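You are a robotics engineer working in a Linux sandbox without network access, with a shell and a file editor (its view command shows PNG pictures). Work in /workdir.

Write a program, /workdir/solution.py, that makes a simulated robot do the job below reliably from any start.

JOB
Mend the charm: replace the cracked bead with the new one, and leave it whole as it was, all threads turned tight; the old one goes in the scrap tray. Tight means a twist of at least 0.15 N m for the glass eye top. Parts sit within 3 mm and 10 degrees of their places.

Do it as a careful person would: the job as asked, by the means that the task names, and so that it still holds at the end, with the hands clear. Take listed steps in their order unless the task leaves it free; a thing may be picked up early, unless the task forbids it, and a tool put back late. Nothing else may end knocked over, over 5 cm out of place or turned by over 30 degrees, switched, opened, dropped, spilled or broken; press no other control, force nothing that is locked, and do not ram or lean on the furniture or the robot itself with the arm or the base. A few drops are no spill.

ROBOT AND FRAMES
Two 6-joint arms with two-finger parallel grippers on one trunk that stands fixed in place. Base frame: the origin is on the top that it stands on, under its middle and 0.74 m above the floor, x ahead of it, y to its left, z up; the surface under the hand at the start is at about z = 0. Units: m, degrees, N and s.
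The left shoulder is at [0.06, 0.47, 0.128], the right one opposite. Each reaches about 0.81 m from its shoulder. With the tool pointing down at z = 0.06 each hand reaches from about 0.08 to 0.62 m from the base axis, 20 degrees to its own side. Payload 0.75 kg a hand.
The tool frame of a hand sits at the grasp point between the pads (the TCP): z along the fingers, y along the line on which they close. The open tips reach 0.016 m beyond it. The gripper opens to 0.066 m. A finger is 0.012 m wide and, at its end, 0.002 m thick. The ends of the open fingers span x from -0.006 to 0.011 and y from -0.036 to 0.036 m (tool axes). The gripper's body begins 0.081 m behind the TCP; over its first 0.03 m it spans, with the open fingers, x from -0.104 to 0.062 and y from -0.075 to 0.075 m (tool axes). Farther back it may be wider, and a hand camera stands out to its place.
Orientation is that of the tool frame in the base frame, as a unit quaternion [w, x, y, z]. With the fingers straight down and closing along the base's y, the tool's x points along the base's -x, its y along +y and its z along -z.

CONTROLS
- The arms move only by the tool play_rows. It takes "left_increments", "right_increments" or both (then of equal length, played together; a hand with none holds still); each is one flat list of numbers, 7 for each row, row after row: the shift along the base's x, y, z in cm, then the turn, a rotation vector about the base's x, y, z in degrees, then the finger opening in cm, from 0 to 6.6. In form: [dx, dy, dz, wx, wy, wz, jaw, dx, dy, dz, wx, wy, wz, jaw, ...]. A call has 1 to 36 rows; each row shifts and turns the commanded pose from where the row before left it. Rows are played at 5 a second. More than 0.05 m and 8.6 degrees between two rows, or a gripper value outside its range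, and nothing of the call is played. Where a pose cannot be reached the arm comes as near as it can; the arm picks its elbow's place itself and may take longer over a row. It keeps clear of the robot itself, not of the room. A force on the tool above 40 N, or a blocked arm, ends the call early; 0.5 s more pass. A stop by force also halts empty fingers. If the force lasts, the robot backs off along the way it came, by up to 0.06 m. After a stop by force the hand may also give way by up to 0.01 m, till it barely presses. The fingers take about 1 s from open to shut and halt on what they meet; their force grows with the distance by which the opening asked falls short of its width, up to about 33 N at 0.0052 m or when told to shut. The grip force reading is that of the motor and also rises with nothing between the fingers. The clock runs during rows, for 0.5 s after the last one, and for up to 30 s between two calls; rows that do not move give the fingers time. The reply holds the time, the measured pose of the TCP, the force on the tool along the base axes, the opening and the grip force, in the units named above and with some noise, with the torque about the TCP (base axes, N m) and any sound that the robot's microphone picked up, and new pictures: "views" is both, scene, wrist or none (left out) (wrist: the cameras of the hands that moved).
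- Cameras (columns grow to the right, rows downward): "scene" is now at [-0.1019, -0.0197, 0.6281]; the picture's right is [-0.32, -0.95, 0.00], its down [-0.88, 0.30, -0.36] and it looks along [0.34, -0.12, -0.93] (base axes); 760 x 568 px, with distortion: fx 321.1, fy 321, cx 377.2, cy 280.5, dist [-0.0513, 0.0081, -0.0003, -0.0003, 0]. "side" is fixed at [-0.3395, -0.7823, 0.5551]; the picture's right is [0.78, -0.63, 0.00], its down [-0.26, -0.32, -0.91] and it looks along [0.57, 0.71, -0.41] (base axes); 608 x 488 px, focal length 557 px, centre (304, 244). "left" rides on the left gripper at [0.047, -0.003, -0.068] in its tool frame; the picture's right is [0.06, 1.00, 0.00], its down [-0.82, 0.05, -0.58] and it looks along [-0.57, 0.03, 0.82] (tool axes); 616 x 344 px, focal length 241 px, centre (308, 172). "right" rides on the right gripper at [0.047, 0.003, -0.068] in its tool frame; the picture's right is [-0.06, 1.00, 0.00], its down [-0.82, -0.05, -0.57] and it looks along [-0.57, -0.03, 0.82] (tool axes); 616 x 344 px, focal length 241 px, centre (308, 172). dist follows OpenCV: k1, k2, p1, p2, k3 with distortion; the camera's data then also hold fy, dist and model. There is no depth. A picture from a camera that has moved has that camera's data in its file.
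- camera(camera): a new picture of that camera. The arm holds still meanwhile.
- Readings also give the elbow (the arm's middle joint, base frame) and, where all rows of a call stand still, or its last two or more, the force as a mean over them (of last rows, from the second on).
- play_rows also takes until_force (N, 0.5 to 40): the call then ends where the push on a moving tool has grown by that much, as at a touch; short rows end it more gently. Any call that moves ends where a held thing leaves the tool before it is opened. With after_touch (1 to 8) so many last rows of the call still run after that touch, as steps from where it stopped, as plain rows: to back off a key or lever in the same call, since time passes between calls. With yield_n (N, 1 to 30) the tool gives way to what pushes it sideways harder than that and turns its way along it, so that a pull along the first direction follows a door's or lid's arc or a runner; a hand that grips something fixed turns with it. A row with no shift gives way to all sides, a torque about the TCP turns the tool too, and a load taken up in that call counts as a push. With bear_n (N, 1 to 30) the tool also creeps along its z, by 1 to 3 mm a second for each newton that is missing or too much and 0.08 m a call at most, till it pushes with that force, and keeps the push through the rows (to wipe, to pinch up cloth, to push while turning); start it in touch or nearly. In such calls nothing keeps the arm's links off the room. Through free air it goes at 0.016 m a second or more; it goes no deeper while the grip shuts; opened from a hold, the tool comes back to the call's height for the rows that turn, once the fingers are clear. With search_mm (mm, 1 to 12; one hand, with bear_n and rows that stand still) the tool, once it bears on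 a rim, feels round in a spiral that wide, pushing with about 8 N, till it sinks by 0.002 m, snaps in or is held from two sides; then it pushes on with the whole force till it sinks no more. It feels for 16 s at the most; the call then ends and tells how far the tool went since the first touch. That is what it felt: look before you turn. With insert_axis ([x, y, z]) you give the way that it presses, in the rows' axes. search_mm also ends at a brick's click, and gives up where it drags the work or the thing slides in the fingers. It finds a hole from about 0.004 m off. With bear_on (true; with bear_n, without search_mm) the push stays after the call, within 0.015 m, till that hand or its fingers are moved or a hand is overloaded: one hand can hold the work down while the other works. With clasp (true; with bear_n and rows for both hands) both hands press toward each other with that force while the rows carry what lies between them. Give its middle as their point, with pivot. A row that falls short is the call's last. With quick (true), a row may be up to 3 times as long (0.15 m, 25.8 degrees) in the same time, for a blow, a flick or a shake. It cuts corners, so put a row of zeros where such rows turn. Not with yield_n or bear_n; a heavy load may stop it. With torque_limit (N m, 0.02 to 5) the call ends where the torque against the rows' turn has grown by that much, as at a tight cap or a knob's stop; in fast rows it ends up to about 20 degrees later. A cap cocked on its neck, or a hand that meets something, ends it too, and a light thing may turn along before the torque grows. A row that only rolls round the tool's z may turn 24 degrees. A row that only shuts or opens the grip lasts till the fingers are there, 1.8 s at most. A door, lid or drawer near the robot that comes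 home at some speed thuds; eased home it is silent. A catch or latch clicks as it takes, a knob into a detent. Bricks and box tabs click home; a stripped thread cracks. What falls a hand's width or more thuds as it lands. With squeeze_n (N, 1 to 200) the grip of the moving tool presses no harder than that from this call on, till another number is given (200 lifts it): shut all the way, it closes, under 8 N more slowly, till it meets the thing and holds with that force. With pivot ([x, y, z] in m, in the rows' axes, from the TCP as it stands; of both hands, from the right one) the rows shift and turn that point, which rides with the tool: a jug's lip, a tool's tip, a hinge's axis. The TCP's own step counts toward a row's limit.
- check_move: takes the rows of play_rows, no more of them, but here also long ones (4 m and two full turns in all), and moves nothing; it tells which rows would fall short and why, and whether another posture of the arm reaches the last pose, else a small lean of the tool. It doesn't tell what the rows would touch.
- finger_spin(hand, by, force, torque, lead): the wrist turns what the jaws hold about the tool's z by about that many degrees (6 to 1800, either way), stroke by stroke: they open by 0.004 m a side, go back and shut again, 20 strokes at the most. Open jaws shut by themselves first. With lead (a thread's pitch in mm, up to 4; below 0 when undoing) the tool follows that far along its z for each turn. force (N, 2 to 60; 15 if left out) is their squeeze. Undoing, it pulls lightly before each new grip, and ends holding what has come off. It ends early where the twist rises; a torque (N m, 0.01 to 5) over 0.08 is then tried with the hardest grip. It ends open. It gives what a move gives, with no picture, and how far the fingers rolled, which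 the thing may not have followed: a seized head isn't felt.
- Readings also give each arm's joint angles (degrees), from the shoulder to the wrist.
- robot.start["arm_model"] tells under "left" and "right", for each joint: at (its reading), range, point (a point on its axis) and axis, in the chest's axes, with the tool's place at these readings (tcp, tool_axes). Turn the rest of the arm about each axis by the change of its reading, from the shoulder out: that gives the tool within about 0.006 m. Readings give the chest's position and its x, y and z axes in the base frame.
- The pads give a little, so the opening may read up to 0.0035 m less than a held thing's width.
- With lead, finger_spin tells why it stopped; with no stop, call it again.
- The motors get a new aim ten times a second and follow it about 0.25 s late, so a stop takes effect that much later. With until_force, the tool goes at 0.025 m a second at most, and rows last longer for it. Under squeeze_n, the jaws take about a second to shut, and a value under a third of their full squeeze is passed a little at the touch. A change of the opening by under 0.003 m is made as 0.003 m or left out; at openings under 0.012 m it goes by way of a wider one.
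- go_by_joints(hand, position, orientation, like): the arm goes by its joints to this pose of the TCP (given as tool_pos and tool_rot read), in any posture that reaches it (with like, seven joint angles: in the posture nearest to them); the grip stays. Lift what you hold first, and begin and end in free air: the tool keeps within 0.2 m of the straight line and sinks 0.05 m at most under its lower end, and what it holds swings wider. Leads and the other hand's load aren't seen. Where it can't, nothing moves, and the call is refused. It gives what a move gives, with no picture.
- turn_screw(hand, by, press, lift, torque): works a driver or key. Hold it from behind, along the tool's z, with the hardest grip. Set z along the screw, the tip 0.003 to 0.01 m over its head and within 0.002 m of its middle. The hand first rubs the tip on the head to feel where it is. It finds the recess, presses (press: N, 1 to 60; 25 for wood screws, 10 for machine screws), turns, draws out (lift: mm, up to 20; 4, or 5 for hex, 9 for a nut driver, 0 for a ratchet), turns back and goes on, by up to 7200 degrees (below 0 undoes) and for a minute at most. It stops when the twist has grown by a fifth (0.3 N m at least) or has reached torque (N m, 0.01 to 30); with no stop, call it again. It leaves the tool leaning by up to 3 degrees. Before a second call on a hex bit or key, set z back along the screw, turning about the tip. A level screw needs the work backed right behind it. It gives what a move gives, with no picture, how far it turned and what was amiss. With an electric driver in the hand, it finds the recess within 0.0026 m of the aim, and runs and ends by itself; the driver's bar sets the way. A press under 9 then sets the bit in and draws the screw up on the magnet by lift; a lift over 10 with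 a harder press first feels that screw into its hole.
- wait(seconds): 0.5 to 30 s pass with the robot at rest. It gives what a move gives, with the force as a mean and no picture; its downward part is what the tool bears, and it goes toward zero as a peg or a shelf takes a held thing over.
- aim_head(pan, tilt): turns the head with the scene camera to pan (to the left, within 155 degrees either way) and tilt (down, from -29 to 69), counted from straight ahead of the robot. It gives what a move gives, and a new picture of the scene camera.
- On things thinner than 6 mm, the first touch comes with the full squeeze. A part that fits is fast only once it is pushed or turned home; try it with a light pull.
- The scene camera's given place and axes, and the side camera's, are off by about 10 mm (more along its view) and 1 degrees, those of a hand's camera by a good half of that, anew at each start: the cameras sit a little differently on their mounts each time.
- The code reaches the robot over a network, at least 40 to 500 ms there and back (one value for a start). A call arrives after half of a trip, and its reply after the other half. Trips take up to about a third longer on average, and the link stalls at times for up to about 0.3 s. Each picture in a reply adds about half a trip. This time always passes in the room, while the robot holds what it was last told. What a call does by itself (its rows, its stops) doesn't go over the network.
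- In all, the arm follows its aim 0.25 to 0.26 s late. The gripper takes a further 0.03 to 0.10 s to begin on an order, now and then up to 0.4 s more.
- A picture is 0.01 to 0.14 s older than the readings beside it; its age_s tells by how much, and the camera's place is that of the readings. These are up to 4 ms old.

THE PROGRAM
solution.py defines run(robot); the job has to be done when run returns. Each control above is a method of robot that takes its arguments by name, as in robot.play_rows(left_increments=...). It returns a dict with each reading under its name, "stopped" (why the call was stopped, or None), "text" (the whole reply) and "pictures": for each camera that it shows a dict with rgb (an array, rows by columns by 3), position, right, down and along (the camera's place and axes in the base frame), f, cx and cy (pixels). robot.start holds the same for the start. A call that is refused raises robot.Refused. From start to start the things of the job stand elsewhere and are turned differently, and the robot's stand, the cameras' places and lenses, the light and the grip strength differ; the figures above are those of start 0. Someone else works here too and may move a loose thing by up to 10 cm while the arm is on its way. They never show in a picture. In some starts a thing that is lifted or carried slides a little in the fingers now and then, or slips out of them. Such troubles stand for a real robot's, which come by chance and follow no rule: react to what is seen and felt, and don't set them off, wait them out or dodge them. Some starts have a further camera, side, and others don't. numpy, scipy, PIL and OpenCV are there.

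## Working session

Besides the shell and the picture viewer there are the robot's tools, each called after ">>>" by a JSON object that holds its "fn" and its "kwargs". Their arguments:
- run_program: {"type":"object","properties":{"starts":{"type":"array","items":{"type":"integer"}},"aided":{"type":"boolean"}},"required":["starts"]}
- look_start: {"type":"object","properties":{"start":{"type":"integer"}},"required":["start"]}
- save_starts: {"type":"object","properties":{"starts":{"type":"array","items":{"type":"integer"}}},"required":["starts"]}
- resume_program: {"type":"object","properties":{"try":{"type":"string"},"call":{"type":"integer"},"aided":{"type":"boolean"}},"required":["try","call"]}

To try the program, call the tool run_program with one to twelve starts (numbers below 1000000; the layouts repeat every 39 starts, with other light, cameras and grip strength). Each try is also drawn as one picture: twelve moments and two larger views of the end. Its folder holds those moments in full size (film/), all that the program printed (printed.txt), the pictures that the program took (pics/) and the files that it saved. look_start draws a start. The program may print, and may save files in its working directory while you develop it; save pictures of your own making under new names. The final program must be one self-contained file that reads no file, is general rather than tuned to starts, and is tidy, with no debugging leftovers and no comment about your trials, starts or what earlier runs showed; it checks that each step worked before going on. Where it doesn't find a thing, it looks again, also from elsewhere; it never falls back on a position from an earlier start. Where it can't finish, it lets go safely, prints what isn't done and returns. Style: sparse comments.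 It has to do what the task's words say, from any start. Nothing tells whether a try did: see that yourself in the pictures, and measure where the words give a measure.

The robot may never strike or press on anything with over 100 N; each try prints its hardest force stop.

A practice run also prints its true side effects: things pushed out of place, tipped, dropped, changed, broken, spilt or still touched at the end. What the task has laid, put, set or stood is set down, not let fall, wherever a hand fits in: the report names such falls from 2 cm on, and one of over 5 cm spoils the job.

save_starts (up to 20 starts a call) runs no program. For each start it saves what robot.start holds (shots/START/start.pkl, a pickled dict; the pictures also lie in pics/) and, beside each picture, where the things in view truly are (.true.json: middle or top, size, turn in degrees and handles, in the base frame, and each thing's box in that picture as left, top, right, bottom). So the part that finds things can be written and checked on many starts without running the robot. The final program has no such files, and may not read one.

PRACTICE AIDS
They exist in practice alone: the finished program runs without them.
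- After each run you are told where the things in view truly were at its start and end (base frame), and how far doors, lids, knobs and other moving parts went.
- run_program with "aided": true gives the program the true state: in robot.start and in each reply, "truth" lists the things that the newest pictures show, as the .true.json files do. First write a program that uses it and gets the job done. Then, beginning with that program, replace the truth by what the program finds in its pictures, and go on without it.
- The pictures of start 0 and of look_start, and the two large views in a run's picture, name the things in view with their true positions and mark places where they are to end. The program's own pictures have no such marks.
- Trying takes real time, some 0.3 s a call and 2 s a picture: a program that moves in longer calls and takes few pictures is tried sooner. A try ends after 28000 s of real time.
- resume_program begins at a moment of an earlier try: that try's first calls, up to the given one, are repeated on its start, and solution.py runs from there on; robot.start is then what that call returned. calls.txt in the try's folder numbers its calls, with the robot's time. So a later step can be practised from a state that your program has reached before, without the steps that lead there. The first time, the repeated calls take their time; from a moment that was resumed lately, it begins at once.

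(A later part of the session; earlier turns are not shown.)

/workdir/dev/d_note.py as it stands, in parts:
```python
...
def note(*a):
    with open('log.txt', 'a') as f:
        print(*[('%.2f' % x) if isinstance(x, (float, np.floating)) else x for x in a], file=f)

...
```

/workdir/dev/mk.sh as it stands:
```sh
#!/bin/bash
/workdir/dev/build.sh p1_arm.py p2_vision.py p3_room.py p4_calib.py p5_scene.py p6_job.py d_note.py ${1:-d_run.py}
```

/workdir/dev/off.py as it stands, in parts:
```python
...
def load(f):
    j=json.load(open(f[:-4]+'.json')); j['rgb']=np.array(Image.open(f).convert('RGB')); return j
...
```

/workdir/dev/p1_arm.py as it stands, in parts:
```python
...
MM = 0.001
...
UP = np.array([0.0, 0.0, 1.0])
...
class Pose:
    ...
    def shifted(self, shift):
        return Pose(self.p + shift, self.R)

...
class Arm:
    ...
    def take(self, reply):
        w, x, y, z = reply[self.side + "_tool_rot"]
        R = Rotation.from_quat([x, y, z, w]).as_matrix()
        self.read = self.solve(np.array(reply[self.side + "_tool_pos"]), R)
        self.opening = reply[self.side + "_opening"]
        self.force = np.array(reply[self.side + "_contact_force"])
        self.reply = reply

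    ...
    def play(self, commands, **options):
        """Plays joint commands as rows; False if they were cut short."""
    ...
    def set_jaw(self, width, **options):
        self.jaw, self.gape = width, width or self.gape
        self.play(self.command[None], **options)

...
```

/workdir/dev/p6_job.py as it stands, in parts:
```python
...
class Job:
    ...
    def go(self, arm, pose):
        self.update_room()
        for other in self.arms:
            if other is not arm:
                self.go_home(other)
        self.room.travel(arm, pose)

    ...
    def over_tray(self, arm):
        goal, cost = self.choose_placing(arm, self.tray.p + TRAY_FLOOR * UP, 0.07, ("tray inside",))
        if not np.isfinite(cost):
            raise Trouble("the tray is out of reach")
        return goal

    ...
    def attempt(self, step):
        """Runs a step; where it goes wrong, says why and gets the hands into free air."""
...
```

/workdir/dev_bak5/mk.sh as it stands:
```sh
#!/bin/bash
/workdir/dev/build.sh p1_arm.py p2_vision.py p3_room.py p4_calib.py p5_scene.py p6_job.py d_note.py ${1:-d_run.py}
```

```bash
cd /workdir/dev; cat > x_drop2.py <<'E'
import json
conf=json.load(open('/workdir/dev/conf.json'))
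arm=next(a for a in job.arms if a.held)
at=job.tray.p+conf['z']*UP
note('DROP at',at/MM)
job.go(arm,job.over_tray(arm).shifted(conf['z']*UP))
def drop():
    arm.jaw=arm.opening+0.012; arm.play(arm.command[None]); arm.take(robot.wait(seconds=2)); arm.set_jaw(0.0)
job.attempt(drop)
E
echo '{"troubles":6,"steps":6,"state":"/workdir/runs/035_start129/state_231.pkl","exec":"/workdir/dev/x_drop2.py","z":0.04}' > conf.json; ./mk.sh; cat p1_arm.py | sed -n 60,351p
```

```text
    toward = yaw if toward is None else toward
    axis = heading(np.asarray(toward, float) - np.pi / 2)
    return turn(axis * np.asarray(lean, float)[..., None]) @ turn_z(yaw) @ np.diag([-1.0, 1.0, -1.0])


class Pose:
    def __init__(self, p, R=None):
        self.p = np.array(p, float)
        self.R = np.eye(3) if R is None else np.array(R, float)

    def __matmul__(self, other):
        return Pose(self.p + self.R @ other.p, self.R @ other.R)

    def __call__(self, points):
        return np.asarray(points) @ self.R.T + self.p

    def inverse(self):
        return Pose(-self.p @ self.R, self.R.T)

    def shifted(self, shift):
        return Pose(self.p + shift, self.R)

    @property
    def axis(self):
        return self.R[:, 2]


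# ---------------------------------------------------------------- arms

class Arm:
    """One arm. Joint angles are in radians, and mirrored for the left arm."""

    LOW = np.array([-30, -98, 27, -130, 14, -170]) * DEG
    HIGH = np.array([170, 66, 168, 130, 121, 170]) * DEG
    PLAY = np.array([0.14, 0.68, 0.32, 0.2, 0.3, 0.18]) * DEG
    STIFFNESS = np.array([265, 227])

    def __init__(self, robot, side):
        self.robot, self.side = robot, side
        model = robot.start["arm_model"][side]
        points = np.array(model["point"]) + [0, 0, robot.start["chest position"][2]]
        self.hand = np.sign(model["axis"][0][2])
        self.low, self.high = self.LOW.copy(), self.HIGH.copy()
        if self.hand < 0:
            self.low[0], self.high[0] = -self.HIGH[0], -self.LOW[0]
        self.shoulder = points[1]
        upper = points[3] - points[1]
        wrist_to_tcp = np.array(model["tcp"]) - model["point"][5]
        self.lengths = norm(upper), norm(points[5] - points[3]), norm(wrist_to_tcp)
        forward = heading(model["at"][0] * DEG * self.hand)
        self.crook = np.arctan2(upper @ forward, upper[2]) - model["at"][1] * DEG
        self.offset = np.zeros(6)
        self.bias = np.zeros(6)
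        self.take(robot.start)
        self.command, self.aim = self.read.copy(), self.read.copy()
        self.rows_played, self.stopped = np.inf, ""
        self.way = np.zeros(6)
        self.jaw = self.gape = OPEN
        self.held = self.hold = self.taken = None
        self.regrip = False
        self.home = Pose([0.28, self.shoulder[1], 0.33], downward(0.0))
        picture = robot.start["pictures"][side]
        axes = np.array([picture["right"], picture["down"], picture["along"]]).T
        camera = Pose(picture["position"], Rotation.from_matrix(axes).as_matrix())
        self.camera = self.pose.inverse() @ camera

    def links(self, q):
        """Elbow, wrist, TCP and tool axes for one or many postures."""
        q = np.moveaxis(q, -1, 0)
        forward = heading(q[0])
        joints, place = [], self.shoulder
        for length, slope in zip(self.lengths, (q[1] + self.crook, q[1] + q[2])):
            place = place + length * (forward * np.sin(slope)[..., None] + UP * np.cos(slope)[..., None])
            joints.append(place)
        R = turn_z(q[0]) @ turn_y(q[1] + q[2]) @ turn_z(q[3]) @ turn_y(q[4]) @ turn_z(q[5])
        return joints[0], joints[1], place + self.lengths[2] * R[..., 2], R

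    def forward(self, q):
        return Pose(*self.links(q)[2:])

    def solve(self, p, R):
        """Postures for one or many tool poses; out of reach, the arm is stretched."""
        a, b, c = self.lengths
        x, y, z = np.moveaxis(p - c * R[..., 2] - self.shoulder, -1, 0)
        waist = (np.arctan2(y, x) * self.hand + np.pi / 2) % (2 * np.pi) - np.pi / 2
        waist = waist * self.hand
        bend = np.arccos(np.clip((x * x + y * y + z * z - a * a - b * b) / (2 * a * b), -1, 1))
        upper = np.arctan2(np.hypot(x, y), z) - np.arctan2(b * np.sin(bend), a + b * np.cos(bend))
        W = np.swapaxes(turn_z(waist) @ turn_y(upper + bend), -1, -2) @ R
        return np.stack([waist, upper - self.crook, bend + self.crook,
                         np.arctan2(W[..., 1, 2], W[..., 0, 2]),
                         np.arccos(np.clip(W[..., 2, 2], -1, 1)),
                         np.arctan2(W[..., 2, 1], -W[..., 2, 0])], -1)

    def slack(self, q):
        """How far the postures are from the nearest joint limit."""
        return np.minimum(q - self.low, self.high - q).min(-1)

    def bearing(self, p):
        return np.arctan2(p[..., 1] - self.shoulder[1], p[..., 0] - self.shoulder[0])

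    def distance(self, p):
        return norm((p - self.shoulder)[..., :2])

    def take(self, reply):
        w, x, y, z = reply[self.side + "_tool_rot"]
        R = Rotation.from_quat([x, y, z, w]).as_matrix()
        self.read = self.solve(np.array(reply[self.side + "_tool_pos"]), R)
        self.opening = reply[self.side + "_opening"]
        self.force = np.array(reply[self.side + "_contact_force"])
        self.reply = reply

    @property
    def q(self):
        return self.read + self.offset

    @property
    def pose(self):
        return self.forward(self.q)

    def rows(self, commands):
        _, _, p, R = self.links(np.vstack([self.command, commands]))
        turns = turn_vector(R[1:] @ np.swapaxes(R[:-1], 1, 2)) / DEG
        rows = np.c_[np.diff(p, axis=0) * 100, turns, np.full(len(turns), self.jaw * 100)]
        return {self.side + "_increments": rows.ravel().tolist()}

    def reaches(self, pose):
        """Whether the hand can come to a pose, from behind, without meeting the robot's own body."""
        before, end = self.solve(np.array([pose.p - 0.05 * pose.axis, pose.p]), pose.R) - self.offset
        path = np.vstack([np.linspace(self.command, before, 13)[1:], end])
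        try:
            short = self.robot.check_move(**self.rows(path))["text"].split("(")[0]
        except self.robot.Refused:
            return True
        return "12" not in short and "13" not in short

    def cheapest(self, p, R, cost):
        """The cheapest of these tool poses that can be taken, and its cost."""
        for k in np.argsort(cost)[:25]:
            if np.isfinite(cost[k]) and self.reaches(Pose(p[k], R[k])):
                return Pose(p[k], R[k]), cost[k]
        return None, np.inf

    def play(self, commands, **options):
        """Plays joint commands as rows; False if they were cut short."""
        for first in range(0, len(commands), 36):
            part = commands[first:first + 36]
            self.take(self.robot.play_rows(**self.rows(part), **options))
            self.command = part[-1].copy()
            self.rows_played += len(part)
            self.stopped = self.reply["stopped"] or "out of reach" * ("out of reach" in self.reply["text"])
            if self.stopped:
                note("stop", self.stopped[:100], self.read / DEG)
                self.command, self.aim, self.rows_played = self.read - self.bias, self.read.copy(), np.inf
                self.way[:] = 0
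                if self.held:
                    self.take(self.robot.wait(seconds=1.5))
            self.check_grip()
            if self.stopped:
                return False
        return True

    def take_hold(self, part, pose):
        self.held, self.hold, self.taken, self.regrip = part, self.pose.inverse() @ pose, self.pose.R, False
        part.where = "hand"

    def check_grip(self):
        if self.held and self.opening < 0.005:
            part, self.held = self.held, None
            part.lose(self.pose.p)
            part.retakes = 0 if part.flat else 3
            raise Trouble(f"the {part.name} has slipped out of the fingers")

    def get_in_step(self):
        """Rows are relative, so now and then, in free air, the commanded pose is set to a known one."""
        if self.rows_played > 300:
            pose = self.forward(self.command)
            x, y, z, w = Rotation.from_matrix(pose.R).as_quat()
            self.take(self.robot.go_by_joints(hand=self.side, position=pose.p.tolist(), orientation=[w, x, y, z],
                                              like=self.reply[self.side + "_joint angles"]))
            self.rows_played = self.bias[0] = 0
            self.check_grip()

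    def follow(self, path, onward=False, **options):
        """Follows true postures, leading each joint by its friction; onward, it continues the last path."""
        at, command, commands = self.aim if onward else self.read.copy(), self.command.copy(), []
        moved = np.zeros(6, bool)
        for q in np.atleast_2d(path) - self.offset:
            step = np.abs(q - at) > 0.07 * DEG
            self.way[step] = np.sign(q - at)[step]
            at[step] = q[step]
            command[step] = (q - self.bias + self.way * self.PLAY)[step]
            moved |= step
            commands.append(command.copy())
        self.aim = at
        done = self.play(np.array(commands), **options)
        if done and not onward:
            self.bias[moved] += 0.7 * (self.read - at)[moved]
        return done

    def line(self, start, end, step=0.01):
        """Postures along the straight way between two tool poses."""
        twist = turn_vector(end.R @ start.R.T)
        count = int(max(norm(end.p - start.p) / step, norm(twist) / (5 * DEG))) + 1
        t = np.arange(1, count + 1)[:, None] / count
        return self.solve(start.p + t * (end.p - start.p), turn(t * twist) @ start.R)

    def slide(self, end, step=0.01, **options):
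        path = self.line(self.pose, end, step)
        if self.slack(path).min() < -4 * DEG or np.abs(np.diff(path, axis=0, prepend=[self.q])).max() > 0.6:
            raise Trouble("the way is out of reach")
        return self.follow(path, **options)

    def withdraw(self, shift):
        """Shifts the hand as far as the arm can."""
        path = self.line(self.pose, self.pose.shifted(shift), 5 * MM)
        able = np.logical_and.accumulate(self.slack(path) > min(self.slack(self.q), 0) - 1 * DEG)
        if able.any():
            self.follow(path[able])

    def sweep(self, q):
        """Moves all joints evenly to a posture."""
        _, _, p, R = self.links(np.linspace(self.q, q, 21))
        turns = norm(turn_vector(R[1:] @ np.swapaxes(R[:-1], 1, 2)))
        count = int(20 * max(norm(np.diff(p, axis=0)).max() / 0.03, turns.max() / (6.5 * DEG))) + 1
        return self.follow(np.linspace(self.q, q, count + 1)[1:])

    def arrive(self, end):
        """Comes to a pose and looks. Each joint runs as it does on the way down, so that friction acts alike."""
        q, below = self.solve(np.array([end.p, end.p - 0.01 * UP]), end.R)
        before = q - np.where(below < q - 1e-4, -0.5, 0.5) * DEG
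        self.aim = self.read.copy()
        self.follow([*self.line(self.pose, self.forward(before)), before, (before + q) / 2, q], onward=True)
        view = self.look()
        note("   arrive", ((self.read - self.aim) / DEG * 100).astype(int), (self.bias / DEG * 100).astype(int))
        self.bias += 0.7 * (self.read - self.aim)
        return view

    def lower(self, height, free, step=2 * MM, force=5):
        """Goes on straight down, by steps from the free height on; False where it meets something."""
        last = self.forward(self.aim + self.offset)
        start, end = (Pose(np.r_[last.p[:2], min(z, last.p[2])], last.R) for z in (free, height))
        if free < last.p[2] and not self.follow(self.line(last, start, 5 * MM), onward=True):
            return False
        least = self.force[2]
        for q in self.line(start, end, step):
            if not self.follow(q, onward=True) or self.force[2] > max(least, -1) + force:
                return False
            least = min(least, self.force[2])
        return True

    def settle(self, end, within=0.5 * MM, tries=5):
        for _ in range(tries):
            miss = (end.p - self.pose.p) * [1, 1, 0.4]
            if norm(miss) < within and norm(turn_vector(end.R.T @ self.pose.R)) < 1 * DEG:
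                break
            self.slide(end)

    def bear(self, force):
        """Presses straight down from where the hand stands; 0 takes the load off."""
        elbow, _, tcp, _ = self.links(self.read)
        levers = (tcp - [self.shoulder, elbow]) @ heading(self.read[0])
        command = self.command.copy()
        command[1:3] = (self.read - self.bias + self.PLAY * np.sign(force))[1:3] + force * levers / self.STIFFNESS
        self.play(np.linspace(self.command, command, 3)[1:])

    def roll_to(self, angle, step=23 * DEG, **options):
        count = int(abs(angle - self.q[5]) / step) + 1
        path = np.tile(self.command, (count, 1))
        path[:, 5] = np.linspace(self.command[5], angle - self.offset[5], count + 1)[1:]
        return self.play(path, **options)

    def set_jaw(self, width, **options):
        self.jaw, self.gape = width, width or self.gape
        self.play(self.command[None], **options)

    def picture(self):
        """Takes a picture, with the waist's motor eased so that it does not creep."""
        self.play(np.r_[self.read[0], self.command[1:]][None], views="wrist")
        return self.reply["pictures"][self.side]

    def look(self):
        picture = self.picture()
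        return self.view(picture, self.q, self.opening)

    def view(self, picture, q, opening):
        view = Overview(picture, self.forward(q) @ self.camera)
        view.tool = self.forward(q)
        for side in (-1, 1):
            for piece in FINGER:
                view.cover(view.tool((piece + [0, opening / 2, 0]) * [1, side, 1]))
        return view
```

>>> {"fn": "resume_program", "kwargs": {"try": "035_start129", "call": 231, "aided": true}}

```text
start 129: the program ran to its end; ended at 481 s after 102 calls; force stops 0; side effects: wj charm white is still touched; picture: runs/036_start129/film.png
truly, at the start (base frame, m): charm foot middle [0.199, 0.032, 0.074], turned -62.0 degrees; amethyst bead middle [0.199, 0.032, 0.044], turned -62.0 degrees; brass spacer middle [0.199, 0.032, 0.065], turned -62.0 degrees; new bead middle [-0.016, -0.302, 0.015], turned -126.0 degrees; white spacer middle [0.199, 0.032, 0.106], turned -62.0 degrees; carnelian bead middle [0.199, 0.032, 0.125], turned -62.0 degrees; glass eye top middle [0.199, 0.032, 0.167], turned -62.0 degrees; cracked bead middle [0.199, 0.032, 0.085], turned -62.0 degrees; scrap tray top [0.064, 0.166, 0.004], turned -88.0 degrees; sealed bead pot middle [0.45, -0.49, 0.039], turned -90.0 degrees; sealed bead pot middle [0.47, -0.4, 0.039], turned -90.0 degrees; leaflet middle [0.386, -0.08, 0.133], turned -92.0 degrees; scrap tray middle [0.064, 0.166, 0.013], turned -88.0 degrees; sealed bead pot middle [0.46, -0.74, 0.039], turned -90.0 degrees; sealed bead pot middle [0.46, 0.5, 0.039], turned -90.0 degrees
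truly, at the end (base frame, m): charm foot middle [0.197, 0.039, 0.074], turned -60.0 degrees; amethyst bead middle [0.197, 0.039, 0.044], turned -60.0 degrees; brass spacer middle [0.197, 0.039, 0.065], turned -60.0 degrees; new bead middle [0.197, 0.039, 0.086], turned -134.0 degrees; white spacer middle [0.185, 0.235, 0.056], turned -49.0 degrees; carnelian bead middle [0.292, 0.205, 0.013], turned 40.0 degrees; glass eye top middle [0.216, 0.158, 0.03], turned 32.0 degrees; cracked bead middle [0.066, 0.169, 0.019], turned -130.0 degrees; scrap tray top [0.064, 0.165, 0.004], turned -88.0 degrees; scrap tray middle [0.064, 0.165, 0.013], turned -88.0 degrees; sealed bead pot middle [0.45, -0.49, 0.039], turned -90.0 degrees; sealed bead pot middle [0.47, -0.4, 0.039], turned -90.0 degrees; leaflet middle [0.386, -0.08, 0.133], turned -92.0 degrees; sealed bead pot middle [0.46, 0.5, 0.039], turned -90.0 degrees; sealed bead pot middle [0.46, -0.74, 0.039], turned -90.0 degrees
Trouble: the cracked bead has slipped out of the fingers.
END checked False troubles 0 clock 481.4 calls 333
```

```bash
cd /workdir; grep -v "^  " runs/036_start129/log.txt | cut -c1-170 | head -40; cd dev; python3 final.py; cd ..; python3 -c "import solution; print('ok')"; wc -l solution.py; grep -n "open(\|conf\|note(" solution.py
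```

```text
DROP at [ 58.7 151.2  40. ]
TROUBLE the cracked bead has slipped out of the fingers at call 237 
== call 239 clock 345.20 [('crac', 'table'), ('new ', 'table'), ('whit', 'table'), ('carn', 'table'), ('glas', 'table')]
find cracked bead [array([ 64.2, 144.9,  14. ])]
== call 242 clock 351.50 [('crac', 'table'), ('new ', 'table'), ('whit', 'table'), ('carn', 'table'), ('glas', 'table')]
tray [ 58.7 157.5   0. ] 90.86 0.99
grasp cracked bead left 0.37 0.00
cracks cracked bead [1.3 3.7]
grip cracked bead 30.30 [ 1.2 -1.1 -0.4]
== call 254 clock 370.50 [('crac', 'hand'), ('new ', 'table'), ('whit', 'table'), ('carn', 'table'), ('glas', 'table')]
tray [ 58.7 165.    0. ] 90.86 0.98
set down cracked bead False 2.00 [ 0.2 -1.   4.4]
== call 266 clock 388.40 [('crac', 'tray'), ('new ', 'table'), ('whit', 'table'), ('carn', 'table'), ('glas', 'table')]
board [  31.2 -197.5    0. ] 75.86 0.96
bore 0 0 (array([ 0., -0.,  1.]), np.float64(2.110151782827617))
grasp new bead right 0.29 0.00
cracks new bead [0. 0.]
grip new bead 30.30 [ 1.  -1.4  5.3]
== call 283 clock 416.80 [('crac', 'tray'), ('new ', 'hand'), ('whit', 'table'), ('carn', 'table'), ('glas', 'table')]
lowered [ -0.1   0.2 -13.5] [1.5 6.9 0.4]
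set down new bead False -0.49 [0.4 0.  5. ]
TRUE rel [ 0.   0.  85.5] tilt 0.0 yaw -134 | foot z 0.5 tilt 0.0 yaw -60
on rod? new bead 0.79
== call 320 clock 459.20 [('crac', 'tray'), ('whit', 'table'), ('carn', 'table'), ('glas', 'table')]
grasp white spacer left 0.02 0.00
grip white spacer 22.60 [-0.3 -0.9  2.9]
[]
once: ['__call__', '__matmul__']
attrs never read: set()
undefined: {'trouble'}
1923 lines
ok
1922 solution.py
```

```bash
cd /workdir; cp solution.py solution_037.py; rm -rf dev_bak7; cp -r dev dev_bak7
```

```text
(no output)
```

>>> {"fn": "run_program", "kwargs": {"starts": [145,147,154,155,156,157,159,160,161,162,164,166]}}

```text
start 145: the program ran to its end; ended at 897 s after 553 calls; force stops 0; side effects: none; picture: runs/037_start145/film.png
truly, at the start (base frame, m): charm foot middle [0.218, -0.045, 0.074], turned -168.0 degrees; amethyst bead middle [0.218, -0.045, 0.044], turned -168.0 degrees; brass spacer middle [0.218, -0.045, 0.065], turned -168.0 degrees; new bead middle [0.015, -0.136, 0.027], turned -5.0 degrees; white spacer middle [0.218, -0.045, 0.106], turned -168.0 degrees; carnelian bead middle [0.218, -0.045, 0.125], turned -168.0 degrees; glass eye top middle [0.218, -0.045, 0.167], turned -168.0 degrees; cracked bead middle [0.218, -0.045, 0.085], turned -168.0 degrees; scrap tray top [0.107, 0.134, 0.004], turned -128.0 degrees; leaflet middle [0.399, -0.12, 0.133], turned -90.0 degrees; scrap tray middle [0.107, 0.134, 0.013], turned -128.0 degrees; bead peg board middle [-0.005, -0.215, 0.011], turned -66.0 degrees
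truly, at the end (base frame, m): charm foot middle [0.214, -0.052, 0.074], turned -165.0 degrees; amethyst bead middle [0.214, -0.052, 0.043], turned -165.0 degrees; brass spacer middle [0.214, -0.052, 0.065], turned -165.0 degrees; new bead middle [0.214, -0.053, 0.085], turned 105.0 degrees; white spacer middle [0.214, -0.052, 0.106], turned -167.0 degrees; carnelian bead middle [0.214, -0.052, 0.125], turned -158.0 degrees; glass eye top middle [0.214, -0.052, 0.167], turned -169.0 degrees; cracked bead middle [0.109, 0.135, 0.019], turned -163.0 degrees; scrap tray top [0.107, 0.134, 0.004], turned -128.0 degrees; sealed bead pot middle [0.46, 0.4, 0.039], turned -90.0 degrees; sealed bead pot middle [0.47, -0.5, 0.039], turned -90.0 degrees; sealed bead pot middle [0.45, -0.59, 0.039], turned -90.0 degrees
The charm is mended, and the cracked bead lies in the scrap tray.

start 147: the program ran to its end; ended at 824 s after 538 calls; force stops 0; side effects: none; picture: runs/037_start147/film.png
truly, at the start (base frame, m): charm foot middle [0.132, -0.009, 0.074], turned -122.0 degrees; amethyst bead middle [0.132, -0.009, 0.044], turned -122.0 degrees; brass spacer middle [0.132, -0.009, 0.065], turned -122.0 degrees; new bead middle [0.262, 0.025, 0.015], turned -167.0 degrees; white spacer middle [0.132, -0.009, 0.106], turned -122.0 degrees; carnelian bead middle [0.132, -0.009, 0.125], turned -122.0 degrees; glass eye top middle [0.132, -0.009, 0.167], turned -122.0 degrees; cracked bead middle [0.132, -0.009, 0.085], turned -122.0 degrees; scrap tray top [0.23, 0.189, 0.004], turned -114.0 degrees; leaflet middle [0.483, 0.069, 0.133], turned -89.0 degrees; scrap tray middle [0.23, 0.189, 0.013], turned -114.0 degrees; bead peg board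 middle [0.167, -0.243, 0.011], turned -105.0 degrees; sealed bead pot middle [0.51, 0.45, 0.039], turned -90.0 degrees
truly, at the end (base frame, m): charm foot middle [0.137, -0.017, 0.074], turned -125.0 degrees; amethyst bead middle [0.137, -0.017, 0.043], turned -126.0 degrees; brass spacer middle [0.137, -0.017, 0.065], turned -126.0 degrees; new bead middle [0.137, -0.017, 0.085], turned 177.0 degrees; white spacer middle [0.136, -0.017, 0.106], turned -122.0 degrees; carnelian bead middle [0.136, -0.017, 0.125], turned -152.0 degrees; glass eye top middle [0.137, -0.017, 0.167], turned -131.0 degrees; cracked bead middle [0.236, 0.189, 0.019], turned -98.0 degrees; scrap tray top [0.23, 0.189, 0.004], turned -114.0 degrees; sealed bead pot middle [0.51, 0.45, 0.039], turned -90.0 degrees; sealed bead pot middle [0.5, -0.54, 0.039], turned -90.0 degrees; sealed bead pot middle [0.52, -0.45, 0.039], turned -90.0 degrees; bead peg board middle [0.167, -0.243, 0.011], turned -105.0 degrees; scrap tray middle [0.23, 0.189, 0.013], turned -114.0 degrees
The charm is mended, and the cracked bead lies in the scrap tray.

start 154: the program ran to its end; ended at 989 s after 552 calls; force stops 0; side effects: none; picture: runs/037_start154/film.png
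truly, at the start (base frame, m): charm foot middle [0.175, -0.037, 0.074], turned -76.0 degrees; amethyst bead middle [0.175, -0.037, 0.044], turned -76.0 degrees; brass spacer middle [0.175, -0.037, 0.065], turned -76.0 degrees; new bead middle [0.089, -0.165, 0.015], turned -100.0 degrees; white spacer middle [0.175, -0.037, 0.106], turned -76.0 degrees; carnelian bead middle [0.175, -0.037, 0.125], turned -76.0 degrees; glass eye top middle [0.175, -0.037, 0.167], turned -76.0 degrees; cracked bead middle [0.175, -0.037, 0.085], turned -76.0 degrees; scrap tray top [0.121, 0.149, 0.004], turned -86.0 degrees; leaflet middle [0.4, -0.139, 0.133], turned -101.0 degrees; scrap tray middle [0.121, 0.149, 0.013], turned -86.0 degrees; bead peg board middle [0.151, -0.255, 0.011], turned -102.0 degrees; sealed bead pot middle [0.46, 0.4, 0.039], turned -90.0 degrees; sealed bead pot middle [0.47, -0.5, 0.039], turned -90.0 degrees
truly, at the end (base frame, m): charm foot middle [0.171, -0.043, 0.074], turned -74.0 degrees; amethyst bead middle [0.171, -0.044, 0.043], turned -74.0 degrees; brass spacer middle [0.171, -0.044, 0.065], turned -74.0 degrees; new bead middle [0.171, -0.044, 0.085], turned -179.0 degrees; white spacer middle [0.171, -0.043, 0.106], turned -80.0 degrees; carnelian bead middle [0.171, -0.044, 0.125], turned -75.0 degrees; glass eye top middle [0.171, -0.043, 0.167], turned -77.0 degrees; cracked bead middle [0.118, 0.154, 0.019], turned -22.0 degrees; scrap tray top [0.121, 0.149, 0.004], turned -86.0 degrees; sealed bead pot middle [0.47, -0.5, 0.039], turned -90.0 degrees; sealed bead pot middle [0.45, -0.59, 0.039], turned -90.0 degrees; sealed bead pot middle [0.46, 0.4, 0.039], turned -90.0 degrees; bead peg board middle [0.151, -0.255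, 0.011], turned -102.0 degrees; leaflet middle [0.4, -0.139, 0.133], turned -101.0 degrees
The charm is mended, and the cracked bead lies in the scrap tray.

start 155: the program ran to its end; ended at 873 s after 608 calls; force stops 0; side effects: none; picture: runs/037_start155/film.png
truly, at the start (base frame, m): charm foot middle [0.153, 0.013, 0.074], turned -91.0 degrees; amethyst bead middle [0.153, 0.013, 0.044], turned -91.0 degrees; brass spacer middle [0.153, 0.013, 0.065], turned -91.0 degrees; new bead middle [0.138, -0.098, 0.015], turned -120.0 degrees; white spacer middle [0.153, 0.013, 0.106], turned -91.0 degrees; carnelian bead middle [0.153, 0.013, 0.125], turned -91.0 degrees; glass eye top middle [0.153, 0.013, 0.167], turned -91.0 degrees; cracked bead middle [0.153, 0.013, 0.085], turned -91.0 degrees; scrap tray top [0.169, 0.181, 0.004], turned -88.0 degrees; scrap tray middle [0.169, 0.181, 0.013], turned -88.0 degrees; sealed bead pot middle [0.5, -0.54, 0.039], turned -90.0 degrees; sealed bead pot middle [0.52, -0.45, 0.039], turned -90.0 degrees; leaflet middle [0.384, -0.073, 0.133], turned -96.0 degrees; sealed bead pot middle [0.51, 0.45, 0.039], turned -90.0 degrees; bead peg board middle [0.1, -0.251, 0.011], turned -92.0 degrees
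truly, at the end (base frame, m): charm foot middle [0.148, 0.015, 0.074], turned -87.0 degrees; amethyst bead middle [0.148, 0.015, 0.044], turned -88.0 degrees; brass spacer middle [0.148, 0.015, 0.065], turned -88.0 degrees; new bead middle [0.148, 0.015, 0.085], turned 41.0 degrees; white spacer middle [0.148, 0.015, 0.106], turned -84.0 degrees; carnelian bead middle [0.148, 0.015, 0.125], turned -93.0 degrees; glass eye top middle [0.148, 0.015, 0.167], turned -87.0 degrees; cracked bead middle [0.166, 0.184, 0.019], turned -36.0 degrees; scrap tray top [0.169, 0.181, 0.004], turned -88.0 degrees; sealed bead pot middle [0.51, 0.45, 0.039], turned -90.0 degrees; sealed bead pot middle [0.5, -0.54, 0.039], turned -90.0 degrees; sealed bead pot middle [0.52, -0.45, 0.039], turned -90.0 degrees; bead peg board middle [0.1, -0.251, 0.011], turned -92.0 degrees; scrap tray middle [0.169, 0.181, 0.013], turned -88.0 degrees
The charm is mended, and the cracked bead lies in the scrap tray.

start 156: the program ran to its end; ended at 1131 s after 904 calls; force stops 0; side effects: none; picture: runs/037_start156/film.png
truly, at the start (base frame, m): charm foot middle [0.137, 0.022, 0.074], turned -89.0 degrees; amethyst bead middle [0.137, 0.022, 0.044], turned -89.0 degrees; brass spacer middle [0.137, 0.022, 0.065], turned -89.0 degrees; new bead middle [0.026, -0.31, 0.027], turned 138.0 degrees; white spacer middle [0.137, 0.022, 0.106], turned -89.0 degrees; carnelian bead middle [0.137, 0.022, 0.125], turned -89.0 degrees; glass eye top middle [0.137, 0.022, 0.167], turned -89.0 degrees; cracked bead middle [0.137, 0.022, 0.085], turned -89.0 degrees; scrap tray top [0.156, 0.185, 0.004], turned -75.0 degrees; scrap tray middle [0.156, 0.185, 0.013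], turned -75.0 degrees; sealed bead pot middle [0.45, -0.54, 0.039], turned -90.0 degrees; sealed bead pot middle [0.47, -0.45, 0.039], turned -90.0 degrees; leaflet middle [0.344, -0.014, 0.133], turned -90.0 degrees; sealed bead pot middle [0.46, 0.45, 0.039], turned -90.0 degrees
truly, at the end (base frame, m): charm foot middle [0.136, 0.025, 0.074], turned -86.0 degrees; amethyst bead middle [0.136, 0.025, 0.044], turned -86.0 degrees; brass spacer middle [0.136, 0.025, 0.065], turned -86.0 degrees; new bead middle [0.136, 0.025, 0.085], turned 119.0 degrees; white spacer middle [0.136, 0.025, 0.106], turned -105.0 degrees; carnelian bead middle [0.136, 0.025, 0.125], turned -90.0 degrees; glass eye top middle [0.136, 0.025, 0.167], turned -92.0 degrees; cracked bead middle [0.158, 0.151, 0.019], turned 144.0 degrees; scrap tray top [0.164, 0.152, 0.004], turned -66.0 degrees; sealed bead pot middle [0.46, 0.45, 0.039], turned -90.0 degrees; sealed bead pot middle [0.45, -0.54, 0.039], turned -90.0 degrees; sealed bead pot middle [0.47, -0.45, 0.039], turned -90.0 degrees
Trouble: the glass eye top has slipped out of the fingers.
Trouble: the cracked bead can't be gripped where it is.
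Trouble: the cracked bead can't be gripped where it is.
Trouble: something is in the way at the glass eye top.
Trouble: the glass eye top has moved.
Trouble: something is in the way at the glass eye top.
Trouble: something is in the way at the glass eye top.
Trouble: something is in the way at the glass eye top.
Trouble: something is in the way at the glass eye top.
Trouble: something is in the way at the glass eye top.
Trouble: something is in the way at the glass eye top.
Trouble: something is in the way at the glass eye top.
Trouble: something is in the way at the glass eye top.
Trouble: the fingers have missed the glass eye top.
solution.py:659: RuntimeWarning: invalid value encountered in log
  odd = np.abs(np.log(stats[1:, 4] / area)) + np.abs(np.log(stats[1:, 2:4].max(1) / (2 * radius)))
The charm is mended, and the cracked bead lies in the scrap tray.

start 157: the program ran to its end; ended at 931 s after 615 calls; force stops 0; side effects: none; picture: runs/037_start157/film.png
truly, at the start (base frame, m): charm foot middle [0.129, -0.046, 0.074], turned -138.0 degrees; amethyst bead middle [0.129, -0.046, 0.044], turned -138.0 degrees; brass spacer middle [0.129, -0.046, 0.065], turned -138.0 degrees; new bead middle [-0.017, -0.233, 0.016], turned 100.0 degrees; white spacer middle [0.129, -0.046, 0.106], turned -138.0 degrees; carnelian bead middle [0.129, -0.046, 0.125], turned -138.0 degrees; glass eye top middle [0.129, -0.046, 0.167], turned -138.0 degrees; cracked bead middle [0.129, -0.046, 0.085], turned -138.0 degrees; scrap tray top [0.127, 0.149, 0.004], turned -55.0 degrees; leaflet middle [0.484, -0.108, 0.133], turned -92.0 degrees; scrap tray middle [0.127, 0.149, 0.013], turned -55.0 degrees; bead peg board middle [0.086, -0.264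, 0.011], turned -92.0 degrees
truly, at the end (base frame, m): charm foot middle [0.127, -0.052, 0.074], turned -139.0 degrees; amethyst bead middle [0.127, -0.052, 0.044], turned -139.0 degrees; brass spacer middle [0.127, -0.052, 0.065], turned -139.0 degrees; new bead middle [0.126, -0.052, 0.085], turned -72.0 degrees; white spacer middle [0.127, -0.051, 0.106], turned -176.0 degrees; carnelian bead middle [0.127, -0.052, 0.125], turned -144.0 degrees; glass eye top middle [0.127, -0.052, 0.167], turned -134.0 degrees; cracked bead middle [0.126, 0.158, 0.019], turned -166.0 degrees; scrap tray top [0.127, 0.149, 0.004], turned -55.0 degrees; sealed bead pot middle [0.51, 0.4, 0.039], turned -90.0 degrees; sealed bead pot middle [0.52, -0.5, 0.039], turned -90.0 degrees; sealed bead pot middle [0.5, -0.59, 0.039], turned -90.0 degrees; bead peg board middle [0.086, -0.264, 0.011], turned -92.0 degrees
Trouble: the white spacer has moved.
The charm is mended, and the cracked bead lies in the scrap tray.

start 159: the program ran to its end; ended at 1006 s after 575 calls; force stops 0; side effects: none; picture: runs/037_start159/film.png
truly, at the start (base frame, m): charm foot middle [0.238, -0.028, 0.074], turned -123.0 degrees; amethyst bead middle [0.238, -0.028, 0.044], turned -123.0 degrees; brass spacer middle [0.238, -0.028, 0.065], turned -123.0 degrees; new bead middle [0.044, -0.317, 0.027], turned 119.0 degrees; white spacer middle [0.238, -0.028, 0.106], turned -123.0 degrees; carnelian bead middle [0.238, -0.028, 0.125], turned -123.0 degrees; glass eye top middle [0.238, -0.028, 0.167], turned -123.0 degrees; cracked bead middle [0.238, -0.028, 0.085], turned -123.0 degrees; scrap tray top [0.072, 0.165, 0.004], turned -103.0 degrees; leaflet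 middle [0.465, -0.019, 0.133], turned -82.0 degrees; scrap tray middle [0.072, 0.165, 0.013], turned -103.0 degrees; bead peg board middle [0.08, -0.239, 0.011], turned -109.0 degrees
truly, at the end (base frame, m): charm foot middle [0.237, -0.03, 0.074], turned -122.0 degrees; amethyst bead middle [0.237, -0.03, 0.043], turned -121.0 degrees; brass spacer middle [0.237, -0.03, 0.065], turned -122.0 degrees; new bead middle [0.237, -0.031, 0.085], turned 101.0 degrees; white spacer middle [0.237, -0.03, 0.106], turned -113.0 degrees; carnelian bead middle [0.237, -0.03, 0.125], turned -122.0 degrees; glass eye top middle [0.237, -0.03, 0.167], turned -124.0 degrees; cracked bead middle [0.073, 0.169, 0.019], turned 12.0 degrees; scrap tray top [0.072, 0.165, 0.004], turned -103.0 degrees; sealed bead pot middle [0.51, 0.45, 0.039], turned -90.0 degrees; sealed bead pot middle [0.5, -0.54, 0.039], turned -90.0 degrees; sealed bead pot middle [0.52, -0.45, 0.039], turned -90.0 degrees; bead peg board middle [0.08, -0.239, 0.011], turned -109.0 degrees
The charm is mended, and the cracked bead lies in the scrap tray.

start 160: the program ran to its end; ended at 751 s after 519 calls; force stops 0; side effects: none; picture: runs/037_start160/film.png
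truly, at the start (base frame, m): charm foot middle [0.01, 0.169, 0.074], turned -114.0 degrees; amethyst bead middle [0.01, 0.169, 0.044], turned -114.0 degrees; brass spacer middle [0.01, 0.169, 0.065], turned -114.0 degrees; new bead middle [0.187, 0.049, 0.015], turned 128.0 degrees; white spacer middle [0.01, 0.169, 0.106], turned -114.0 degrees; carnelian bead middle [0.01, 0.169, 0.125], turned -114.0 degrees; glass eye top middle [0.01, 0.169, 0.167], turned -114.0 degrees; cracked bead middle [0.01, 0.169, 0.085], turned -114.0 degrees; scrap tray top [0.218, 0.174, 0.004], turned -58.0 degrees; sealed bead pot middle [0.51, 0.55, 0.039], turned -90.0 degrees; sealed bead pot middle [0.5, -0.44, 0.039], turned -90.0 degrees; sealed bead pot middle [0.52, -0.35, 0.039], turned -90.0 degrees; leaflet middle [0.449, 0.147, 0.133], turned -101.0 degrees; scrap tray middle [0.218, 0.174, 0.013], turned -58.0 degrees
truly, at the end (base frame, m): charm foot middle [0.011, 0.172, 0.074], turned -114.0 degrees; amethyst bead middle [0.011, 0.172, 0.044], turned -115.0 degrees; brass spacer middle [0.011, 0.172, 0.065], turned -115.0 degrees; new bead middle [0.011, 0.172, 0.085], turned 95.0 degrees; white spacer middle [0.011, 0.172, 0.106], turned -105.0 degrees; carnelian bead middle [0.011, 0.172, 0.125], turned -115.0 degrees; glass eye top middle [0.011, 0.172, 0.167], turned 68.0 degrees; cracked bead middle [0.215, 0.176, 0.019], turned -132.0 degrees; scrap tray top [0.218, 0.174, 0.004], turned -58.0 degrees; sealed bead pot middle [0.5, -0.44, 0.039], turned -90.0 degrees; sealed bead pot middle [0.51, 0.55, 0.039], turned -90.0 degrees; sealed bead pot middle [0.52, -0.35, 0.039], turned -90.0 degrees; sealed bead pot middle [0.51, -0.69, 0.039], turned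 -90.0 degrees; leaflet middle [0.449, 0.147, 0.133], turned -101.0 degrees; scrap tray middle [0.218, 0.174, 0.013], turned -58.0 degrees
The charm is mended, and the cracked bead lies in the scrap tray.

start 161: the program ran to its end; ended at 718 s after 524 calls; force stops 0; side effects: none; picture: runs/037_start161/film.png
truly, at the start (base frame, m): charm foot middle [0.154, -0.002, 0.074], turned -90.0 degrees; amethyst bead middle [0.154, -0.002, 0.044], turned -90.0 degrees; brass spacer middle [0.154, -0.002, 0.065], turned -90.0 degrees; new bead middle [0.19, -0.098, 0.015], turned 134.0 degrees; white spacer middle [0.154, -0.002, 0.106], turned -90.0 degrees; carnelian bead middle [0.154, -0.002, 0.125], turned -90.0 degrees; glass eye top middle [0.154, -0.002, 0.167], turned -90.0 degrees; cracked bead middle [0.154, -0.002, 0.085], turned -90.0 degrees; scrap tray top [0.132, 0.188, 0.004], turned -63.0 degrees; leaflet middle [0.431, -0.108, 0.133], turned -78.0 degrees; scrap tray middle [0.132, 0.188, 0.013], turned -63.0 degrees; bead peg board middle [0.048, -0.171, 0.011], turned -79.0 degrees; sealed bead pot middle [0.51, 0.45, 0.039], turned -90.0 degrees
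truly, at the end (base frame, m): charm foot middle [0.154, -0.004, 0.074], turned -84.0 degrees; amethyst bead middle [0.154, -0.004, 0.044], turned -84.0 degrees; brass spacer middle [0.154, -0.004, 0.065], turned -85.0 degrees; new bead middle [0.154, -0.004, 0.085], turned -63.0 degrees; white spacer middle [0.153, -0.004, 0.106], turned -90.0 degrees; carnelian bead middle [0.153, -0.004, 0.125], turned -100.0 degrees; glass eye top middle [0.154, -0.004, 0.167], turned -88.0 degrees; cracked bead middle [0.129, 0.19, 0.019], turned -124.0 degrees; scrap tray top [0.132, 0.188, 0.004], turned -63.0 degrees; sealed bead pot middle [0.5, -0.54, 0.039], turned -90.0 degrees; sealed bead pot middle [0.51, 0.45, 0.039], turned -90.0 degrees; sealed bead pot middle [0.52, -0.45, 0.039], turned -90.0 degrees; scrap tray middle [0.132, 0.188, 0.013], turned -63.0 degrees
The charm is mended, and the cracked bead lies in the scrap tray.

start 162: the program ran to its end; ended at 748 s after 531 calls; force stops 0; side effects: none; picture: runs/037_start162/film.png
truly, at the start (base frame, m): charm foot middle [0.216, -0.04, 0.074], turned -103.0 degrees; amethyst bead middle [0.216, -0.04, 0.044], turned -103.0 degrees; brass spacer middle [0.216, -0.04, 0.065], turned -103.0 degrees; new bead middle [-0.006, -0.342, 0.016], turned 52.0 degrees; white spacer middle [0.216, -0.04, 0.106], turned -103.0 degrees; carnelian bead middle [0.216, -0.04, 0.125], turned -103.0 degrees; glass eye top middle [0.216, -0.04, 0.167], turned -103.0 degrees; cracked bead middle [0.216, -0.04, 0.085], turned -103.0 degrees; scrap tray top [0.215, 0.202, 0.004], turned -93.0 degrees; leaflet middle [0.416, 0.05, 0.133], turned -85.0 degrees; scrap tray middle [0.215, 0.202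, 0.013], turned -93.0 degrees; bead peg board middle [0.099, -0.259, 0.011], turned -95.0 degrees
truly, at the end (base frame, m): charm foot middle [0.213, -0.046, 0.074], turned -101.0 degrees; amethyst bead middle [0.213, -0.046, 0.044], turned -102.0 degrees; brass spacer middle [0.213, -0.046, 0.065], turned -102.0 degrees; new bead middle [0.212, -0.046, 0.085], turned 3.0 degrees; white spacer middle [0.212, -0.046, 0.106], turned 64.0 degrees; carnelian bead middle [0.212, -0.046, 0.125], turned -98.0 degrees; glass eye top middle [0.213, -0.046, 0.167], turned -98.0 degrees; cracked bead middle [0.219, 0.193, 0.019], turned -58.0 degrees; scrap tray top [0.215, 0.202, 0.004], turned -93.0 degrees; sealed bead pot middle [0.51, 0.45, 0.039], turned -90.0 degrees; sealed bead pot middle [0.5, -0.54, 0.039], turned -90.0 degrees; sealed bead pot middle [0.52, -0.45, 0.039], turned -90.0 degrees; scrap tray middle [0.215, 0.202, 0.013], turned -93.0 degrees; bead peg board middle [0.099, -0.259, 0.011], turned -95.0 degrees
The charm is mended, and the cracked bead lies in the scrap tray.

start 164: the program ran to its end; ended at 696 s after 526 calls; force stops 0; side effects: none; picture: runs/037_start164/film.png
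truly, at the start (base frame, m): charm foot middle [0.26, -0.168, 0.074], turned -102.0 degrees; amethyst bead middle [0.26, -0.168, 0.044], turned -102.0 degrees; brass spacer middle [0.26, -0.168, 0.065], turned -102.0 degrees; new bead middle [0.248, -0.314, 0.015], turned -76.0 degrees; white spacer middle [0.26, -0.168, 0.106], turned -102.0 degrees; carnelian bead middle [0.26, -0.168, 0.125], turned -102.0 degrees; glass eye top middle [0.26, -0.168, 0.167], turned -102.0 degrees; cracked bead middle [0.26, -0.168, 0.085], turned -102.0 degrees; scrap tray top [0.209, -0.022, 0.004], turned 16.0 degrees; sealed bead pot middle [0.46, 0.4, 0.039], turned -90.0 degrees; leaflet middle [0.435, -0.142, 0.133], turned -88.0 degrees; sealed bead pot middle [0.47, -0.5, 0.039], turned -90.0 degrees
truly, at the end (base frame, m): charm foot middle [0.257, -0.174, 0.074], turned -100.0 degrees; amethyst bead middle [0.257, -0.174, 0.044], turned -100.0 degrees; brass spacer middle [0.257, -0.174, 0.065], turned -100.0 degrees; new bead middle [0.257, -0.174, 0.085], turned 8.0 degrees; white spacer middle [0.256, -0.174, 0.106], turned -98.0 degrees; carnelian bead middle [0.256, -0.174, 0.125], turned -108.0 degrees; glass eye top middle [0.257, -0.174, 0.167], turned -102.0 degrees; cracked bead middle [0.216, -0.022, 0.019], turned -89.0 degrees; scrap tray top [0.209, -0.022, 0.004], turned 16.0 degrees; sealed bead pot middle [0.47, -0.5, 0.039], turned -90.0 degrees; sealed bead pot middle [0.46, 0.4, 0.039], turned -90.0 degrees; sealed bead pot middle [0.45, -0.59, 0.039], turned -90.0 degrees; leaflet middle [0.435, -0.142, 0.133], turned -88.0 degrees
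The charm is mended, and the cracked bead lies in the scrap tray.

start 166: the program ran to its end; ended at 738 s after 537 calls; force stops 0; side effects: none; picture: runs/037_start166/film.png
truly, at the start (base frame, m): charm foot middle [0.157, -0.001, 0.074], turned -77.0 degrees; amethyst bead middle [0.157, -0.001, 0.044], turned -77.0 degrees; brass spacer middle [0.157, -0.001, 0.065], turned -77.0 degrees; new bead middle [-0.079, -0.248, 0.027], turned 120.0 degrees; white spacer middle [0.157, -0.001, 0.106], turned -77.0 degrees; carnelian bead middle [0.157, -0.001, 0.125], turned -77.0 degrees; glass eye top middle [0.157, -0.001, 0.167], turned -77.0 degrees; cracked bead middle [0.157, -0.001, 0.085], turned -77.0 degrees; scrap tray top [0.027, 0.149, 0.004], turned -117.0 degrees; leaflet middle [0.418, 0.001, 0.133], turned -97.0 degrees; sealed bead pot middle [0.45, -0.49, 0.039], turned -90.0 degrees; sealed bead pot middle [0.47, -0.4, 0.039], turned -90.0 degrees; scrap tray middle [0.027, 0.149, 0.013], turned -117.0 degrees; sealed bead pot middle [0.46, -0.74, 0.039], turned -90.0 degrees; sealed bead pot middle [0.46, 0.5, 0.039], turned -90.0 degrees
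truly, at the end (base frame, m): charm foot middle [0.154, -0.011, 0.074], turned -78.0 degrees; amethyst bead middle [0.154, -0.011, 0.044], turned -78.0 degrees; brass spacer middle [0.154, -0.011, 0.065], turned -79.0 degrees; new bead middle [0.154, -0.011, 0.085], turned 73.0 degrees; white spacer middle [0.154, -0.011, 0.106], turned -82.0 degrees; carnelian bead middle [0.154, -0.012, 0.125], turned -83.0 degrees; glass eye top middle [0.154, -0.011, 0.167], turned -79.0 degrees; cracked bead middle [0.026, 0.152, 0.019], turned -47.0 degrees; scrap tray top [0.027, 0.149, 0.004], turned -117.0 degrees; sealed bead pot middle [0.46, 0.5, 0.039], turned -90.0 degrees; sealed bead pot middle [0.45, -0.49, 0.039], turned -90.0 degrees; sealed bead pot middle [0.47, -0.4, 0.039], turned -90.0 degrees; sealed bead pot middle [0.46, -0.74, 0.039], turned -90.0 degrees
The charm is mended, and the cracked bead lies in the scrap tray.
```

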